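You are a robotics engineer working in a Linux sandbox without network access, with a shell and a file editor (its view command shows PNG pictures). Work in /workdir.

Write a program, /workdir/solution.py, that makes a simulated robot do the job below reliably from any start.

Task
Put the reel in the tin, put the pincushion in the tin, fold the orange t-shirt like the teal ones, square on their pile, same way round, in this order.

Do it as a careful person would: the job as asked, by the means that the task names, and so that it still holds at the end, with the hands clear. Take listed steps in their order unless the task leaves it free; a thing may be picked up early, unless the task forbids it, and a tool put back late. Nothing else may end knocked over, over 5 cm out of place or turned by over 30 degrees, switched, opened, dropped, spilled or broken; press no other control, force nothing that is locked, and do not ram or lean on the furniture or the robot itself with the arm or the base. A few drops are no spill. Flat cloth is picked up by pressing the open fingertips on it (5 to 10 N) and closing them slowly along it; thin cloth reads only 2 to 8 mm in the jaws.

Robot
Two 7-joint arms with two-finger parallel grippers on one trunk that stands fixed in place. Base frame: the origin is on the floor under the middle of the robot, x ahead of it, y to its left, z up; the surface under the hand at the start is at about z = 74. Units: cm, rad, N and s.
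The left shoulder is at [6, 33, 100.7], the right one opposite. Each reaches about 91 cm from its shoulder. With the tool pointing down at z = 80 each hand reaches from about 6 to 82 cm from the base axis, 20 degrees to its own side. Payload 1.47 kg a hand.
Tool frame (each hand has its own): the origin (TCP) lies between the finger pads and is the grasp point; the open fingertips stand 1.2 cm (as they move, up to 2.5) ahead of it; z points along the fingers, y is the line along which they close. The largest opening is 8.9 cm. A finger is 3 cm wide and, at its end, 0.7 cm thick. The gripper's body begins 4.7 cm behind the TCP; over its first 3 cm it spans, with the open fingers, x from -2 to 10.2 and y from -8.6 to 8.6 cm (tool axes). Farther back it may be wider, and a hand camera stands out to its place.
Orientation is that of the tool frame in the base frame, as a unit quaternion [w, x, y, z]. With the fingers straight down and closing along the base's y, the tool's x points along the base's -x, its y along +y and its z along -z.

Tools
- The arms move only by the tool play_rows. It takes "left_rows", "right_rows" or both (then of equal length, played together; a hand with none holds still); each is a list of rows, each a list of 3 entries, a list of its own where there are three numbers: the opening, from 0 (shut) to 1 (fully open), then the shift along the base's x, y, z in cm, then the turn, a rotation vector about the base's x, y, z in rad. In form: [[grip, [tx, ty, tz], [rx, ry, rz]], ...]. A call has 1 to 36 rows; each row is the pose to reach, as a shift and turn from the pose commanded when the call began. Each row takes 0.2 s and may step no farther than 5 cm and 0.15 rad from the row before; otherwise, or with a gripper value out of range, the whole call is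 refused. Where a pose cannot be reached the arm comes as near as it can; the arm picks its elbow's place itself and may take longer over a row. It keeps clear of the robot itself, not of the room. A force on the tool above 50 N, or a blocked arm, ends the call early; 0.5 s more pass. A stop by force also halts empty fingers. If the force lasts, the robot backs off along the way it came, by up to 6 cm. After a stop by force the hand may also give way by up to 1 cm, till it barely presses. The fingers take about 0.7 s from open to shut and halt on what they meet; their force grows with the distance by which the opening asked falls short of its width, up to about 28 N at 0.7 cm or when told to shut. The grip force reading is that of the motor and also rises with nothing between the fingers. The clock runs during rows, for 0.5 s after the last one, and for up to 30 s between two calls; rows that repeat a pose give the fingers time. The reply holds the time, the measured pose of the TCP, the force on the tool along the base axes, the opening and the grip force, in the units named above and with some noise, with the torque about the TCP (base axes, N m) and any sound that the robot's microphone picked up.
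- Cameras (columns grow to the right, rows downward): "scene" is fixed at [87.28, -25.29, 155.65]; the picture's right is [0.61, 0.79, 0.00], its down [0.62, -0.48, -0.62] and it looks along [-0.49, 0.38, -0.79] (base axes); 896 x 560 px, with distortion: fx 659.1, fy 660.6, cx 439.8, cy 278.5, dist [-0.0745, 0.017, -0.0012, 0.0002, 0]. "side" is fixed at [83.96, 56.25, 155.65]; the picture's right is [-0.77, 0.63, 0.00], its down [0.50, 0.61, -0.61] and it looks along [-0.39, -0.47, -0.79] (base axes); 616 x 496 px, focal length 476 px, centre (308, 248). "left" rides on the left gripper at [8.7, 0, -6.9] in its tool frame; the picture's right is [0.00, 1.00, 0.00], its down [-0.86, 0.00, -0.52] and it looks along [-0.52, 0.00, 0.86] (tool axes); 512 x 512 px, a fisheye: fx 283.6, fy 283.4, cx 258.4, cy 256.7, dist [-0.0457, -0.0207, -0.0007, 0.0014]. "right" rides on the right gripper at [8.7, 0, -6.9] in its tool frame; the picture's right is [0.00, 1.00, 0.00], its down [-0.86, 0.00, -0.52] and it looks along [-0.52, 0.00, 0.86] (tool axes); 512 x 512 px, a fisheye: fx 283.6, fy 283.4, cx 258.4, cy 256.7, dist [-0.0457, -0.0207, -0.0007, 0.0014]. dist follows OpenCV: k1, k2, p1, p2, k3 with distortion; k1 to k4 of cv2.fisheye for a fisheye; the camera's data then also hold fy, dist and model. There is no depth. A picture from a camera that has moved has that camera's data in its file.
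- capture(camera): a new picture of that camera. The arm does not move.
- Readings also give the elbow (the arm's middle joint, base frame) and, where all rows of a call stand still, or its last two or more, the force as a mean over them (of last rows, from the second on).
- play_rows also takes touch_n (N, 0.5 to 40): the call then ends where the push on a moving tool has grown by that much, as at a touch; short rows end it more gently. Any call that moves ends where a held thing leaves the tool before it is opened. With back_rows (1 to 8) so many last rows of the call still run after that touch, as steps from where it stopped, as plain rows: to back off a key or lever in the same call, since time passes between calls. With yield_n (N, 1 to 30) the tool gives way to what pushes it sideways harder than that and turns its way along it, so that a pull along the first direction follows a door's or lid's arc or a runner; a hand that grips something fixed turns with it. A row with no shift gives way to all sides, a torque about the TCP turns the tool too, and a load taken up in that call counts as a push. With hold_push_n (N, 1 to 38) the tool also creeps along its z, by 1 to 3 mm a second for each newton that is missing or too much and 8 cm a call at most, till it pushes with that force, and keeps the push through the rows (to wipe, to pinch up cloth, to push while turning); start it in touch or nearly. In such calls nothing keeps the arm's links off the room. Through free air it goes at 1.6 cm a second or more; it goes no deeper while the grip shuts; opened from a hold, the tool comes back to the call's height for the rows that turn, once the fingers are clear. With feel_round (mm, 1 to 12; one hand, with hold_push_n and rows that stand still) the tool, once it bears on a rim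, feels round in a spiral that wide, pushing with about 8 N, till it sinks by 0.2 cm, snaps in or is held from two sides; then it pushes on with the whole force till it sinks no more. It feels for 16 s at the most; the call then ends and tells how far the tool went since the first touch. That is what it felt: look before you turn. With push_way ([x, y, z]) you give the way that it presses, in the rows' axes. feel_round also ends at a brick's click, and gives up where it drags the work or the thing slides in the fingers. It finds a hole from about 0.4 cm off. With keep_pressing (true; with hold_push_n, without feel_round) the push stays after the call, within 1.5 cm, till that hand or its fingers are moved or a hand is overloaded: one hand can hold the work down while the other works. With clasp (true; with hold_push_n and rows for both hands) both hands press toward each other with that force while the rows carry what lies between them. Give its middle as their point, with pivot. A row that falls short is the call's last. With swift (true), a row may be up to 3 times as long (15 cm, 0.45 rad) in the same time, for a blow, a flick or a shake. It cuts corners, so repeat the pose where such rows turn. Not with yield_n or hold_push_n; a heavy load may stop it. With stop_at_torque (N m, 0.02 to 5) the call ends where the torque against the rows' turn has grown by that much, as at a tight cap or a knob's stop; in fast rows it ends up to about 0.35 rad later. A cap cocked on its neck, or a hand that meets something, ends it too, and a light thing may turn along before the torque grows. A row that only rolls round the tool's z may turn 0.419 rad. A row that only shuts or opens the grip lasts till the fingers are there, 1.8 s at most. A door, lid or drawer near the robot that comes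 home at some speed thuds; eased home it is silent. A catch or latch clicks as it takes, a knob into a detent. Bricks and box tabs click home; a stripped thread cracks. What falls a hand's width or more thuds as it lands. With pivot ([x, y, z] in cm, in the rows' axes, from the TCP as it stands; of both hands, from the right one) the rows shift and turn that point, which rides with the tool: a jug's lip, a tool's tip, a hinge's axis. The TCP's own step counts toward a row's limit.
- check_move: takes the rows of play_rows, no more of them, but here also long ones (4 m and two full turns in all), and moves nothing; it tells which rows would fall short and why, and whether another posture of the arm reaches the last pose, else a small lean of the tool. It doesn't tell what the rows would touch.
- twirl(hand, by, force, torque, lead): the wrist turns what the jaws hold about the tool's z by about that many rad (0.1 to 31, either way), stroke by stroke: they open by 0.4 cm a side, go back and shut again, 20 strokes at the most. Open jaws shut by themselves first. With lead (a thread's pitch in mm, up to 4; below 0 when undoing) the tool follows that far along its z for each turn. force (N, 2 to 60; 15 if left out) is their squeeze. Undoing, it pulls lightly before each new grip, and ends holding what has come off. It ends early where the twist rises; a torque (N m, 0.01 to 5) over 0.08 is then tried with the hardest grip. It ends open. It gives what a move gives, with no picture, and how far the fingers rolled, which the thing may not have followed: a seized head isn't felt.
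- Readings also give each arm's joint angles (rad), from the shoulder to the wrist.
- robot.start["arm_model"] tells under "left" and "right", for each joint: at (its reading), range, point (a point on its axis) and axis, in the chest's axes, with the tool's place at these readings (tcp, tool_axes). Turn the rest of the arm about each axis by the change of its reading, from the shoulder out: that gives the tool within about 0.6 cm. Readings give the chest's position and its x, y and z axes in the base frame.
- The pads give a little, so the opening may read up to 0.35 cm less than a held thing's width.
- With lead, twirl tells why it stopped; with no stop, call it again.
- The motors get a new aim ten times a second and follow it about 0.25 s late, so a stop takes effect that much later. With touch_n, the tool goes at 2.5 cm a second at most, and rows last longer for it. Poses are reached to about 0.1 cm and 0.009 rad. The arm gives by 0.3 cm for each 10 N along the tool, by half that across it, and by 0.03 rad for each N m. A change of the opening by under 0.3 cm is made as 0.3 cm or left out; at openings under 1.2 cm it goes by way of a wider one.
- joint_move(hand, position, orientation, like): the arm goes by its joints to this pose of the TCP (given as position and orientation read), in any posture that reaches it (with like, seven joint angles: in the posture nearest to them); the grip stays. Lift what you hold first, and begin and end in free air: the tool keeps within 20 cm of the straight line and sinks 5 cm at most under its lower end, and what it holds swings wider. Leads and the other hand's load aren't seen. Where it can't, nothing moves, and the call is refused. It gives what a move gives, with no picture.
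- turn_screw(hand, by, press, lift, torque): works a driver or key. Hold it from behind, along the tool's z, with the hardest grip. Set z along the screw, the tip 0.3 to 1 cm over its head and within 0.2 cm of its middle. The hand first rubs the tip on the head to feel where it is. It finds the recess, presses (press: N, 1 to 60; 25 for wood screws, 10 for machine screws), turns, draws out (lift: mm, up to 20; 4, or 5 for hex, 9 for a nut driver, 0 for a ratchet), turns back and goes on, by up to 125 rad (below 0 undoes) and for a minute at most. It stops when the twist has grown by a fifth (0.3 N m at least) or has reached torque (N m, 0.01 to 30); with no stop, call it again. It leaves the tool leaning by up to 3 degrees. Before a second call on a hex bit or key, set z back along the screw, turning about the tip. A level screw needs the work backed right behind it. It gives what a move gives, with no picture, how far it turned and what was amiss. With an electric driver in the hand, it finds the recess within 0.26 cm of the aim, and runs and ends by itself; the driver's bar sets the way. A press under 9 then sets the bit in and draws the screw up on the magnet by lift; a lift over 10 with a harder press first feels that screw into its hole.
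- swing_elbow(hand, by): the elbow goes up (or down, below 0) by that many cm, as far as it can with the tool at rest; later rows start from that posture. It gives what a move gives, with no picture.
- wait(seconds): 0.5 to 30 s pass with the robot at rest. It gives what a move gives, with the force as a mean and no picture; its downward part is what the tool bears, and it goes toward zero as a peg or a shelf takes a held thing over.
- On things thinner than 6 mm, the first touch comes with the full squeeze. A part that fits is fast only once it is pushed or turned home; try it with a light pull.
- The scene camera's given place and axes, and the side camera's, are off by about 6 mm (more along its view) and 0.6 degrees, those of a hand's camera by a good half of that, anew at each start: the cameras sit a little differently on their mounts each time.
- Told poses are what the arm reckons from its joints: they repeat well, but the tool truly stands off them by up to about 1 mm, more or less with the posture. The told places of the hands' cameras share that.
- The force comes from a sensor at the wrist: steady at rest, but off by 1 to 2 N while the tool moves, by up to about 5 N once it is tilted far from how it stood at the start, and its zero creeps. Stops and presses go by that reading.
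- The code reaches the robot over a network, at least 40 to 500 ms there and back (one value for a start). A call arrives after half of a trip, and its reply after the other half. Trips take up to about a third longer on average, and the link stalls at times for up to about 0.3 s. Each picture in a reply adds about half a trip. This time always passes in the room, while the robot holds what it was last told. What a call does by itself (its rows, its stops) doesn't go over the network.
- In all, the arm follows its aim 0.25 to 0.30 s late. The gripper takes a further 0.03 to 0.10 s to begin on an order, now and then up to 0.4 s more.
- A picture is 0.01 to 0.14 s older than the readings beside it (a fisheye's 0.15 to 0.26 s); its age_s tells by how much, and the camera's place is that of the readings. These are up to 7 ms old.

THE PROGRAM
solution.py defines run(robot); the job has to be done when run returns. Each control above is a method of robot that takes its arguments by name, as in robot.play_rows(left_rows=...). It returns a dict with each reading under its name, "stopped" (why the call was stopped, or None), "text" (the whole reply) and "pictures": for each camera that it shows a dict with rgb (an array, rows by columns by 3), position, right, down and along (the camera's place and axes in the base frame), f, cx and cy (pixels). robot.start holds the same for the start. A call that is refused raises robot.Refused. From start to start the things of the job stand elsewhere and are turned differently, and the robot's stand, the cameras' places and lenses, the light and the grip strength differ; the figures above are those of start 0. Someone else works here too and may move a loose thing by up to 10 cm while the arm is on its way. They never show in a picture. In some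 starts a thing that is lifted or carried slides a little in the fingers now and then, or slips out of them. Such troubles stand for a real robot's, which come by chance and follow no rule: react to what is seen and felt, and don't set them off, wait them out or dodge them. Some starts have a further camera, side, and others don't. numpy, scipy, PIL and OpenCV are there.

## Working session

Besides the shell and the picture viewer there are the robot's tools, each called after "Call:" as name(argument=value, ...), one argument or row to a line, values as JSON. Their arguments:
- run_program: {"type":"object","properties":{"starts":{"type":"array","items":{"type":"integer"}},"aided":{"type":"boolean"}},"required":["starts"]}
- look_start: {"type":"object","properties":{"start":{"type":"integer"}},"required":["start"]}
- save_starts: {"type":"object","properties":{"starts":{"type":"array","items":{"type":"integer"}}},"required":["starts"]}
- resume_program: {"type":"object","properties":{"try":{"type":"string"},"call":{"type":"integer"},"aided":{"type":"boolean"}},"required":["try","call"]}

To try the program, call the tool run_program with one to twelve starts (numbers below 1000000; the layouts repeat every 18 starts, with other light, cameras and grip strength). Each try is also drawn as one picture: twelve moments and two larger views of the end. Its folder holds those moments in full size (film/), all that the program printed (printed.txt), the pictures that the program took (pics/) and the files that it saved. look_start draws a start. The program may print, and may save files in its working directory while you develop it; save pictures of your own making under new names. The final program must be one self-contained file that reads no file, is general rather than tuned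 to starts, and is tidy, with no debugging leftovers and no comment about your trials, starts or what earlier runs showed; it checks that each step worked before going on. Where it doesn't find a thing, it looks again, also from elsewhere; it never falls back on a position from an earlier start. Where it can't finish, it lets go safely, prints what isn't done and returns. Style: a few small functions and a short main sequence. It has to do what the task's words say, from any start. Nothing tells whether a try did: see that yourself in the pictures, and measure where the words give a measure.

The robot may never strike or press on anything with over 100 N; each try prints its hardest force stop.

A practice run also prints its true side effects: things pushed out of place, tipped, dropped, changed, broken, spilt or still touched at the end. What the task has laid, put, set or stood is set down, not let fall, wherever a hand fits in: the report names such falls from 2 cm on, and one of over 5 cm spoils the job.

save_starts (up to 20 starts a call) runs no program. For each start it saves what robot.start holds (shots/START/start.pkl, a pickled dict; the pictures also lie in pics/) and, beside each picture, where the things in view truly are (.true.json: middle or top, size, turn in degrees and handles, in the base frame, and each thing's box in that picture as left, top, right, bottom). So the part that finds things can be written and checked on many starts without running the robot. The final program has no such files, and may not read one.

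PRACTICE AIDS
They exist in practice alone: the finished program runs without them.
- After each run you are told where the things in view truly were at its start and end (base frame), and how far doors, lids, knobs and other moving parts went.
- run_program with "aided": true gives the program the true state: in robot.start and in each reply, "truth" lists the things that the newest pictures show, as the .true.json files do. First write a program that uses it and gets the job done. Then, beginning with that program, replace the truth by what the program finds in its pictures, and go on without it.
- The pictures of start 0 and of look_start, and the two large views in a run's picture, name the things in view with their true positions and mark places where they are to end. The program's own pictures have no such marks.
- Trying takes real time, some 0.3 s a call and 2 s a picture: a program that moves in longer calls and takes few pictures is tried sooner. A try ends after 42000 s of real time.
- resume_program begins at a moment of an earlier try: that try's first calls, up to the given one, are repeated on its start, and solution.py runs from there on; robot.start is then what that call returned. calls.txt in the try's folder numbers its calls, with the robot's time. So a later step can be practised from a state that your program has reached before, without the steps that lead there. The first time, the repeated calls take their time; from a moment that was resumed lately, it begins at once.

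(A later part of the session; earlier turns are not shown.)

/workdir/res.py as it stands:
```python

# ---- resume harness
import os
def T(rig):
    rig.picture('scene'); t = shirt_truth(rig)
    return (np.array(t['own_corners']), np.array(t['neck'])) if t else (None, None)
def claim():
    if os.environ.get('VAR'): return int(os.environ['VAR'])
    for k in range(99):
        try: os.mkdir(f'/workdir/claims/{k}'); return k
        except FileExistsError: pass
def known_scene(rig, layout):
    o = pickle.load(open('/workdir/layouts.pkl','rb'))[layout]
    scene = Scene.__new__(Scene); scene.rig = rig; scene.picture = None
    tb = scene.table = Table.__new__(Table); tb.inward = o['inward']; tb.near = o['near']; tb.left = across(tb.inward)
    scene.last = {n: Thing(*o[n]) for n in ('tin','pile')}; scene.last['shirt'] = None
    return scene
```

View /workdir/view/a.png

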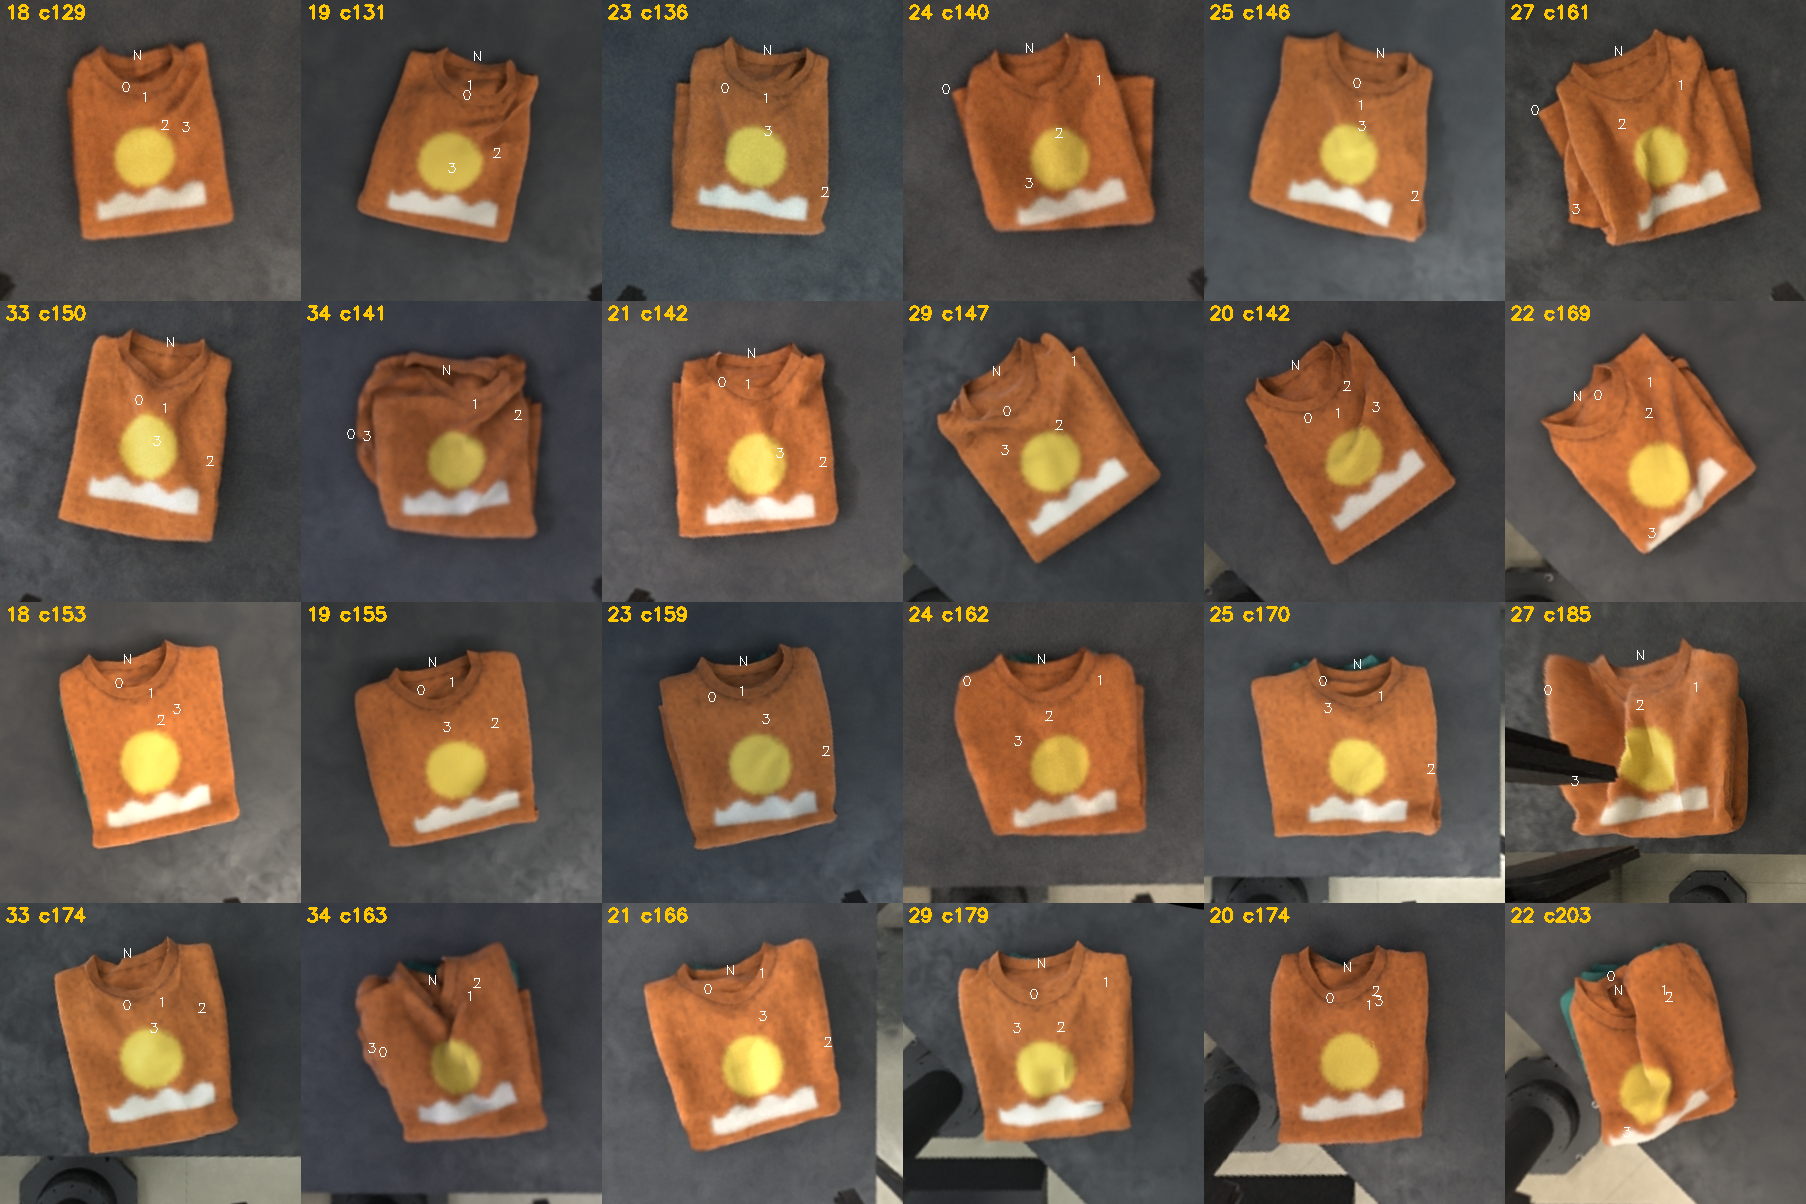

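```bash
cd /workdir; ls; cat build.sh; wc -l src/*
```

```text
build.sh
cam.py
claims
dry.py
dryres.py
exp.py
fake.py
kin.py
lay.py
layouts.pkl
layouts.py
lib0.py
lib1.py
log.txt
mont.py
old
ortho.py
pics
res.py
runs
seq.py
shots
solution.py
src
st2.py
stage.py
start0
t.py
t2.py
t3.py
ttab.py
tv.py
view
which.py
#!/bin/bash
# build.sh exp|res|dbg|final
cd /workdir
if [ "$1" = exp ]; then cat src/[a-z]_*.py which.py src/dbg.py exp.py > solution.py
elif [ "$1" = res ]; then cat src/[a-z]_*.py which.py src/dbg.py res.py exp.py > solution.py; rm -rf claims; mkdir claims; chmod 777 claims
elif [ "$1" = dbg ]; then cat src/[a-z]_*.py which.py src/dbg.py > solution.py
else cat src/[a-z]_*.py > solution.py; fi
python3 -c "import ast;ast.parse(open('/workdir/solution.py').read())"
  322 src/a_motion.py
  209 src/b_vision.py
  170 src/c_tin.py
  264 src/d_shape.py
   94 src/dbg.py
  249 src/e_air.py
  159 src/f_fold.py
   70 src/g_pile.py
   43 src/z_main.py
 1580 total
```

```bash
cd /workdir; cat src/a_motion.py
```

```text
"""Put the reel and the pincushion in the tin, then fold the orange t-shirt onto the teal pile.

Lengths are in cm in the base frame; tilts and rolls are in degrees.
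"""
from itertools import product

import cv2
import numpy as np
from scipy import ndimage
from scipy.optimize import least_squares
from scipy.spatial.transform import Rotation as Rot

HANDS = ('left', 'right')
OTHER = {'left': 'right', 'right': 'left'}
SIDE = {'left': 1, 'right': -1}
SHOULDER = {h: np.array([6., 33. * SIDE[h], 100.7]) for h in HANDS}
UP = np.array([0., 0., 1.])
TABLE = 74.          # height of the table top
OPEN = 8.88          # widest opening of the jaws
TIPS = 2.4           # how far nearly shut fingertips stand ahead of the TCP
REACH = 63.          # farthest that the wrist is taken from the shoulder


class Failed(Exception):
    """A step didn't work."""


# ---------------------------------------------------------------- geometry

def unit(v):
    v = np.asarray(v, float)
    return v / (np.linalg.norm(v) + 1e-12)


def at(p, z):
    return np.array([p[0], p[1], z], float)


def level(v):
    return unit(at(v, 0))


def across(v):
    """The level direction a quarter turn to the left of v."""
    return level([-v[1], v[0]])


def turned(v, degrees):
    return Rot.from_rotvec(UP * np.radians(degrees)).apply(v)


def angle(a, b):
    """By how many degrees the level direction b lies to the left of a."""
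    return np.degrees(np.arctan2(across(a) @ b, level(a) @ b))


def gap(a, b):
    return float(np.hypot(a[0] - b[0], a[1] - b[1]))


def outward(hand, p):
    return level(at(p, 0) - SHOULDER[hand])


def nearest_hand(*points):
    return min(HANDS, key=lambda h: max(gap(p, SHOULDER[h]) for p in points))


def handiest(*points):
    """The hand that is least stretched or cramped at the points."""
    return min(HANDS, key=lambda h: max(abs(gap(p, SHOULDER[h]) - 55) for p in points))


def wrist_axes(hand, p, z):
    """Tool axes for the direction z with the last joint in mid range: camera outside or on top."""
    x = unit(np.cross(z, across(outward(hand, p - 24.7 * z))))
    return np.stack([x, np.cross(z, x), z], 1)


def wrist(hand, p, z):
    """The wrist's place as seen from the shoulder."""
    return p - 24.7 * z - 7.6 * wrist_axes(hand, p, z)[:, 0] - SHOULDER[hand]


def lean(way, tilt):
    return np.sin(np.radians(tilt)) * level(way) - np.cos(np.radians(tilt)) * UP


def at_ease(hand, p, z):
    """Whether the arm is neither stretched nor cramped with the tool at p, pointing along z."""
    w = wrist(hand, p, z)
    return 28 < np.linalg.norm(w) < REACH and w @ outward(hand, p) > 22


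def least_tilt(hand, p, way, wish=0):
    """The lean toward way that is nearest to wish and leaves the arm at ease, or None."""
    tilts = sorted(range(-44, 91, 2), key=lambda t: abs(t - wish))
    return next((tilt for tilt in tilts if at_ease(hand, p, lean(way, tilt))), None)


def rolled(hand, p, z, roll):
    return Rot.from_matrix(wrist_axes(hand, p, z)) * Rot.from_rotvec([0, 0, np.radians(roll)])


def roll_of(hand, p, turn):
    axes = turn.as_matrix()
    x = wrist_axes(hand, p, axes[:, 2]).T @ axes[:, 0]
    return np.degrees(np.arctan2(x[1], x[0]))


def facing(hand, p, tilt=0):
    """Tool orientation at p that leans away from the shoulder by tilt, or as the reach needs it."""
    needed = least_tilt(hand, p, outward(hand, p), tilt)
    if needed is None:
        needed = 60 if gap(p, SHOULDER[hand]) > 50 else -44
    return rolled(hand, p, lean(outward(hand, p), needed), 0)


def squared(hand, p, camera, way, tilt=0):
    """Orientation with the camera on the given side, leaning toward way by tilt or as the reach needs it."""
    needed = least_tilt(hand, p, way, tilt)
    if needed is None:
        return None
    z = lean(way, needed)
    x = Rot.from_rotvec(across(way) * -np.radians(needed)).apply(level(camera))
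    return Rot.from_matrix(np.stack([x, np.cross(z, x), z], 1))


def beside(hand, p, closing):
    """The camera's side, away from the shoulder, for jaws that close along the given line."""
    return across(closing) * (1 if across(closing) @ outward(hand, p) >= 0 else -1)


def upright(hand, p, closing, tilt=0):
    """Orientation with both fingertips level, closing along the given line, leaning only for reach."""
    way = beside(hand, p, closing)
    return squared(hand, p, way, way, tilt)


def slanted(hand, p, camera, scoop=0, paired=False):
    """Orientation with its x near the camera's way and the tool pointing to the left of that by about scoop, or None.

    Paired with the other hand, the wrist never leans toward it.
    """
    camera, side, wish = level(camera), across(camera), np.degrees(np.arcsin(unit(camera)[2]))
    tilts = [tilt for tilt in range(-24, 71, 3) if not paired or (tilt - wish) * camera[1] * SIDE[hand] < 1]
    for slope, tilt in sorted(product(range(-60, 61, 3), tilts), key=lambda t: 2.5 * abs(t[0] - scoop) + abs(t[1] - wish)):
        down = lean(side, slope)
        z = np.cos(np.radians(tilt)) * down + np.sin(np.radians(tilt)) * camera
        if at_ease(hand, p, z):
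            y = np.cross(down, camera)
            return Rot.from_matrix(np.stack([np.cross(y, z), y, z], 1))
    return None


def in_reach(hand, p, turn):
    """The pose, leant outward about the fingertips if the arm would not reach it otherwise."""
    tips, nudge = p + TIPS * turn.apply(UP), Rot.from_rotvec(across(outward(hand, p)) * -.02)
    for _ in range(50):
        stretch = [np.linalg.norm(wrist(hand, p, t.apply(UP))) for t in (turn, nudge * turn)]
        if stretch[0] < REACH + .5 or stretch[1] > stretch[0]:
            break
        turn = nudge * turn
        p = tips - TIPS * turn.apply(UP)
    return p, turn


def tips_at(p, turn, clearance):
    """The TCP's place when the nearly shut fingertips are so far above the table at p."""
    x, y, z = turn.as_matrix().T
    knuckles = .6 + 5.8 * abs(y[2]) - 7 * abs(z[2])
    return at(p, TABLE + max(clearance + .8 * abs(x[2]) + .7 * abs(y[2]), knuckles)) - TIPS * z


def carrying(hand, p, clearance, camera):
    """A waypoint with the fingertips so far above p, or as near as they get, and the camera on the given side."""
    way = outward(hand, p)
    for back in range(40):
        turn = squared(hand, at(p - back * way, TABLE + clearance + TIPS), camera, way)
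        if turn is not None:
            return tips_at(p - back * way, turn, clearance), turn, None
    raise Failed('a place is out of reach')


def touching(hand, p, clearance, camera, scoop=0, paired=False):
    """Like carrying, but with both fingertips level, or the left-pointing slope given by scoop, where reach allows."""
    turn = slanted(hand, at(p, TABLE + clearance + TIPS), camera, scoop, paired)
    return carrying(hand, p, clearance, camera) if turn is None else (tips_at(p, turn, clearance), turn, None)


def elbow_up(hand, p, tilt):
    """Joint angles for p with the elbow on top and the tool leaning outward."""
    way = outward(hand, p)
    w = wrist(hand, p, lean(way, tilt))
    upper, fore = 29.77, 35.13
    bend = np.arccos(np.clip((w @ w - upper ** 2 - fore ** 2) / (2 * upper * fore), -1, 1))
    q2 = np.arctan2(w @ way, w[2]) - np.arctan2(fore * np.sin(bend), upper + fore * np.cos(bend)) - .177
    q4 = bend + .4
    return [-SIDE[hand] * np.arctan2(way[1], way[0]), q2, 0., q4, 0., np.pi - np.radians(tilt) - q2 - q4, 0.]


def between(hand, a, b, t):
    """The pose at the share t of the way from a to b, with lean and roll blended as the arm sees them."""
    def plane(p):
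        return np.stack([outward(hand, p), across(outward(hand, p)), UP], 1)

    p = a[0] + (b[0] - a[0]) * t
    za, zb = (plane(pose[0]).T @ pose[1].apply(UP) for pose in (a, b))
    ra, rb = roll_of(hand, a[0], a[1]), roll_of(hand, b[0], b[1])
    return p, rolled(hand, p, plane(p) @ unit(za + (zb - za) * t), ra + (rb - ra) * t), a[2] + (b[2] - a[2]) * t


# ---------------------------------------------------------------- the robot

class Rig:
    """Moves the hands through waypoints (place, orientation, opening in cm); None keeps a value."""

    def __init__(self, robot):
        self.robot = robot
        self.state = dict(robot.start)
        self.jaws = {h: 0. if robot.start[h + '_finger_force'] > 8 else self.opening(h) for h in HANDS}

    def call(self, tool, **arguments):
        reply = getattr(self.robot, tool)(**arguments)
        self.state.update(reply)
        return reply

    def place(self, hand):
        return np.array(self.state[hand + '_position'], float)

    def turn(self, hand):
        return Rot.from_quat(np.roll(self.state[hand + '_orientation'], -1))

    def opening(self, hand):
        return self.state[hand + '_opening']

    def force(self, hand):
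        return np.array(self.state[hand + '_contact_force'], float)

    def picture(self, camera):
        picture = dict(self.call('capture', camera=camera)['pictures'][camera])
        picture['jaws'] = self.opening(camera) if camera in HANDS else None
        return picture

    def unwind(self, hand, p, tilt):
        """Go by the joints to p, with the elbow up and the wrist in mid range."""
        turn = rolled(hand, p, lean(outward(hand, p), tilt), 0)
        self.call('joint_move', hand=hand, position=p.tolist(), orientation=np.roll(turn.as_quat(), 1).tolist(),
                  like=[float(q) for q in elbow_up(hand, p, tilt)])

    def raise_elbow(self, hand):
        """Bring the elbow back on top if it has drifted to a side."""
        way = level(wrist(hand, self.place(hand), self.turn(hand).apply(UP)))
        if abs((np.array(self.state[hand + '_elbow']) - SHOULDER[hand]) @ across(way)) > 8:
            self.call('swing_elbow', hand=hand, by=10)

    def _rows(self, ways, step, turn):
        now = {h: (self.place(h), self.turn(h), self.jaws[h]) for h in ways}
        poses = {h: [now[h]] for h in ways}
        for k in range(max(map(len, ways.values()))):
            aims, count = {}, 1
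            for hand, way in ways.items():
                point = way[k] if k < len(way) else (None, None, None)
                p, aim, jaws = (old if new is None else new for old, new in zip(now[hand], point))
                aims[hand] = (*in_reach(hand, p, aim), jaws)
                count = max(count, *point[3:], int(np.ceil(np.linalg.norm(aims[hand][0] - now[hand][0]) / step)))
            for _ in range(8):
                legs = {h: [now[h]] + [between(h, now[h], aims[h], (i + 1) / count) for i in range(count)] for h in ways}
                widest = max((b[1] * a[1].inv()).magnitude() for leg in legs.values() for a, b in zip(leg, leg[1:]))
                if widest <= turn:
                    break
                count = min(max(count + 1, int(count * widest / turn)), 72)
            for hand in ways:
                poses[hand] += legs[hand][1:]
            now = aims
        return poses

    def move(self, ways, step=4.8, **options):
        """Play the waypoints of one or both hands; a fourth entry is a leg's least number of rows.

        Returns True if the hands got there without a stop.
        """
        ways = {h: way if isinstance(way, list) else [way] for h, way in ways.items()}
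        poses = self._rows(ways, step, .43 if options.get('swift') else .143)
        for first in range(0, max(map(len, poses.values())) - 1, 36):
            rows = {}
            for hand, path in poses.items():
                p0, turn0, _ = path[first]
                part = path[first + 1:first + 37]
                rows[hand + '_rows'] = [[float(np.clip(jaws / OPEN, 0, 1)), (p - p0).tolist(),
                                         (turn * turn0.inv()).as_rotvec().tolist()] for p, turn, jaws in part]
                self.jaws[hand] = part[-1][2]
            if self.call('play_rows', **rows, **options)['stopped']:
                return False
        return all(np.linalg.norm(self.place(h) - poses[h][-1][0]) < 1.5 for h in ways)

    def travel(self, hand, p, turn, jaws=None):
        """Waypoints that take a hand to p over everything on the table."""
        here, safe = self.place(hand), TABLE + 15
        way = [(at(here, safe), None, None)] if here[2] < safe - 2 and gap(here, p) > 4 else []
        if p[2] < safe - 2 and gap(here, p) > 4:
            way.append((at(p, safe), turn, jaws))
        return way + [(p, turn, jaws)]

    def rest(self, hand):
        """Waypoints that take a hand out of the other's way."""
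        p = np.array([37., 36. if hand == 'left' else -44., 120.])
        return self.travel(hand, p, facing(hand, p), OPEN)

    def reach(self, aims):
        """Take hands to their aims (place, orientation, opening); a hand without one, which is empty, makes room."""
        ways = {hand: self.travel(hand, *aim) for hand, aim in aims.items()}
        for hand, aim in aims.items():
            other = OTHER[hand]
            if other not in aims and gap(self.place(other), self.rest(other)[-1][0]) > 5:
                ways[other] = self.rest(other)
                if gap(self.place(other), aim[0]) < 35:
                    ways[hand] = [(None, None, None)] * len(ways[other]) + ways[hand]
        arrived = self.move(ways)
        for hand in ways:
            self.raise_elbow(hand)
        return arrived
```

```bash
cd /workdir; cat src/f_fold.py
```

```text
# ---------------------------------------------------------------- folding

SLEEVE_LIFT, SLEEVE_DRAW, CORNER_LIFT, PEAK, LANDING, SINK = 1., 1., 2., 18., 3.4, .8
CREASE = 8.5        # how far from the middle line the sides are folded
APART = 13.6        # how far apart the hands hold an end of the folded shirt
OVERLAP = 2.5       # how far beyond the hem the hands take the shoulders


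def half_widths(frame, cloth, sign, stations):
    return np.array([extent(frame, cloth, sign * frame.left, -sign * along) for along in stations])


def turn_in(rig, frame, edge, end, lift):
    """Pinch a point of the shirt's side, lift it till the cloth hangs free, and lay it over at end."""
    inward, depth = -np.sign(frame.local(edge)[1]) * frame.left, 3.
    start = edge + depth * inward
    hand, half = handiest(start, end), gap(start, end) / 2
    camera = beside(hand, (start + end) / 2, inward)
    if not pinch(rig, {hand: (edge, inward, camera)}, depth):
        return
    sideways, lengthways = inward * (inward @ (end - start)), frame.way * (frame.way @ (end - start))
    arc = [(.22, 0, .45 * half + 3), (.55, 0, half + 1.5 + lift), (.8, .4, .55 * half + 3 + .4 * lift), (1, 1, 1.9)]
    rig.move({hand: [touching(hand, start + over * sideways + along * lengthways, clearance, camera)
                     for over, along, clearance in arc]}, step=3)
    let_go(rig, {hand: 3.5 * inward})


def fold_sleeve(rig, table, frame, cloth, sign):
    """Turn one side of the shirt in by its sleeve."""
    stations = np.arange(25, 37, .5)
    widths = half_widths(frame, cloth, sign, stations)
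    best = np.argmax(widths - .3 * np.abs(stations - 30))
    along, width = stations[best], widths[best]
    if sign * frame.left @ table.inward < -.5:
        width = min(width, table.depth(frame.spot(along)) - 3.2)
    turn_in(rig, frame, frame.spot(along, sign * width),
            frame.spot(along + SLEEVE_DRAW, sign * (2 * CREASE - width + 4.3)), SLEEVE_LIFT)


def fold_corner(rig, frame, cloth, sign):
    """Turn in a corner of the hem that has not followed its sleeve."""
    q = frame.local(cloth) * (1, sign)
    along = q[np.argmax(q[:, 1] - .35 * q[:, 0]), 0] + 2.2
    turn_in(rig, frame, frame.spot(along, sign * half_widths(frame, cloth, sign, [along])[0]), frame.spot(3, sign * 3), CORNER_LIFT)


def see_strip(scene, frame):
    """The frame and the points of the shirt with its sides folded in."""
    cloth, _ = look_at_cloth(scene, frame.spot(22), 46, .7)
    box = rectangle(cloth, frame.way)
    middle = Frame(box.middle, box.way)
    return middle.moved(-extent(middle, cloth, -box.way, 0, 2)), cloth


def fold_sides(rig, scene, frame, cloth):
    """Fold both sides in; returns the frame and the points of the strip."""
    for attempt in range(5):
        sleeves = [sign for sign in (-1, 1) if half_widths(frame, cloth, sign, range(24, 37)).max() > CREASE + 6]
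        corners = [sign for sign in (-1, 1) if half_widths(frame, cloth, sign, range(1, 10)).max() > 11.2]
        if sleeves:
            for sign in sleeves:
                fold_sleeve(rig, scene.table, frame, cloth, sign)
        elif corners and attempt < 3:
            for sign in corners:
                fold_corner(rig, frame, cloth, sign)
        else:
            return strip, cloth
        strip, cloth = see_strip(scene, frame)
    raise Failed('the sides of the shirt are not folded in')


class Pair:
    """Both hands side by side on an end of the shirt, closing along it; the frames point away from the robot.

    A hand's camera is on its outer side if the wrist rolls so far. The wrists lean apart, the more if it doesn't.
    """

    def __init__(self, rig, frames):
        self.rig, self.sides, self.held = rig, {}, {}
        for hand in HANDS:
            roll = max(abs(angle(outward(hand, f.spot(0, SIDE[hand] * APART / 2)), SIDE[hand] * f.left)) for f in frames)
            self.sides[hand] = SIDE[hand] if roll < 156 else -SIDE[hand]
        self.lean = .1 if self.sides == SIDE else .36

    def camera(self, hand, frame):
        return self.sides[hand] * (frame.left - self.lean * SIDE[hand] * UP)

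    def take(self, frame, cloth, scoop):
        """Pinch the cloth's near end; returns how far along the frame the hands hold it, or None."""
        side = APART / 2 - 3.5 * self.lean
        ends = {hand: -extent(frame, cloth, -frame.way, -SIDE[hand] * APART / 2) for hand in HANDS}
        middle = np.mean([*ends.values()])
        self.held = {hand: (end - middle, SIDE[hand] * (side - .2)) for hand, end in ends.items()}
        grips = {hand: (frame.spot(end, SIDE[hand] * side), frame.way, self.camera(hand, frame)) for hand, end in ends.items()}
        return middle + 3 if pinch(self.rig, grips, 3, scoop) else None

    def carry(self, path, step):
        """Take what the hands hold through (frame, clearance, scoop, least rows); returns whether they kept it."""
        self.rig.move({hand: [(*touching(hand, frame.spot(*self.held[hand]), clearance, self.camera(hand, frame),
                                         -scoop * self.sides[hand], True), rows)
                              for frame, clearance, scoop, rows in path] for hand in HANDS}, step=step)
        return has_cloth(self.rig, *HANDS)


def pull_in(frame):
    """How far the strip is drawn toward its collar, so that both hands reach beyond its hem."""
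    pulls = np.arange(22, 5, -2)
    return float(np.interp(81, [stretch(frame, pull - OVERLAP - 3, APART) for pull in pulls], pulls))


def place_strip(rig, scene, frame, cloth):
    """Slide the strip to where its shoulders lie on the table and both hands can fold it."""
    def lacks(middle):
        strip = middle.moved(-21)
        pull = pull_in(strip)
        corners = np.array([strip.spot(along, side) for along in (0, 44) for side in (-9, 9)])
        return [5.3 - scene.table.depth(corners).min(),
                1 - min(space(middle.moved(pull / 2 - 2).box(40 + pull, 20), scene.last[name]) for name in ('tin', 'pile')) - 8,
                29 - min(gap(strip.spot(38 + pull, -SIDE[h] * APART / 2), SHOULDER[OTHER[h]]) for h in HANDS),
                stretch(strip, pull - OVERLAP - 3, APART) - 84, stretch(strip, 41, APART) - 80, stretch(strip, 39 + pull, APART) - 84]

    for _ in range(3):
        goal = settle(frame.moved(21), lambda f: [*lacks(f), .3 * abs(frame.local(f.spot(-17))[1])])
        if max(lacks(frame.moved(21))) < 1.8 or goal.near(frame.moved(21), 1, 3):
            break
        along, side = frame.local(goal.spot(21)) - (42, 0)
        lead = 12 if along < -abs(side) else 32
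        slide(rig, frame.moved(lead), goal.moved(lead - 21))
        frame, cloth = see_strip(scene, goal.moved(-21))
    return frame, cloth


def fold_across(rig, frame, cloth):
    """Draw the strip nearer and bring its shoulders over its hem; returns the frame of the folded shirt, or None."""
    pull = pull_in(frame)
    end = frame.moved(pull - OVERLAP).reversed()
    pair = Pair(rig, [end.moved(-42), end])
    grip = pair.take(end, cloth, 6)
    if grip is None:
        return None
    back = grip - pull
    pair.carry([(end.moved(along), clearance, 0, 1) for along, clearance in
                [(grip, 2), (back, 3), (.8 * back, .6 * PEAK), (.5 * back, PEAK), (.22 * back, .5 * PEAK + LANDING), (0, LANDING)]], 3.2)
    let_go(rig, dict.fromkeys(HANDS, 4 * end.way - SINK * UP))
    return end.moved(-8)


def fold(rig, scene, frame, cloth):
    """Fold the flat shirt; returns the frame at the middle of the bundle, pointing to its collar."""
    frame, cloth = fold_sides(rig, scene, frame, cloth)
    for _ in range(3):
        frame, cloth = place_strip(rig, scene, frame, cloth)
        bundle = fold_across(rig, frame, cloth)
        if bundle:
            return bundle
        frame, cloth = see_strip(scene, frame)
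    raise Failed('the shoulders of the shirt could not be gripped')
```

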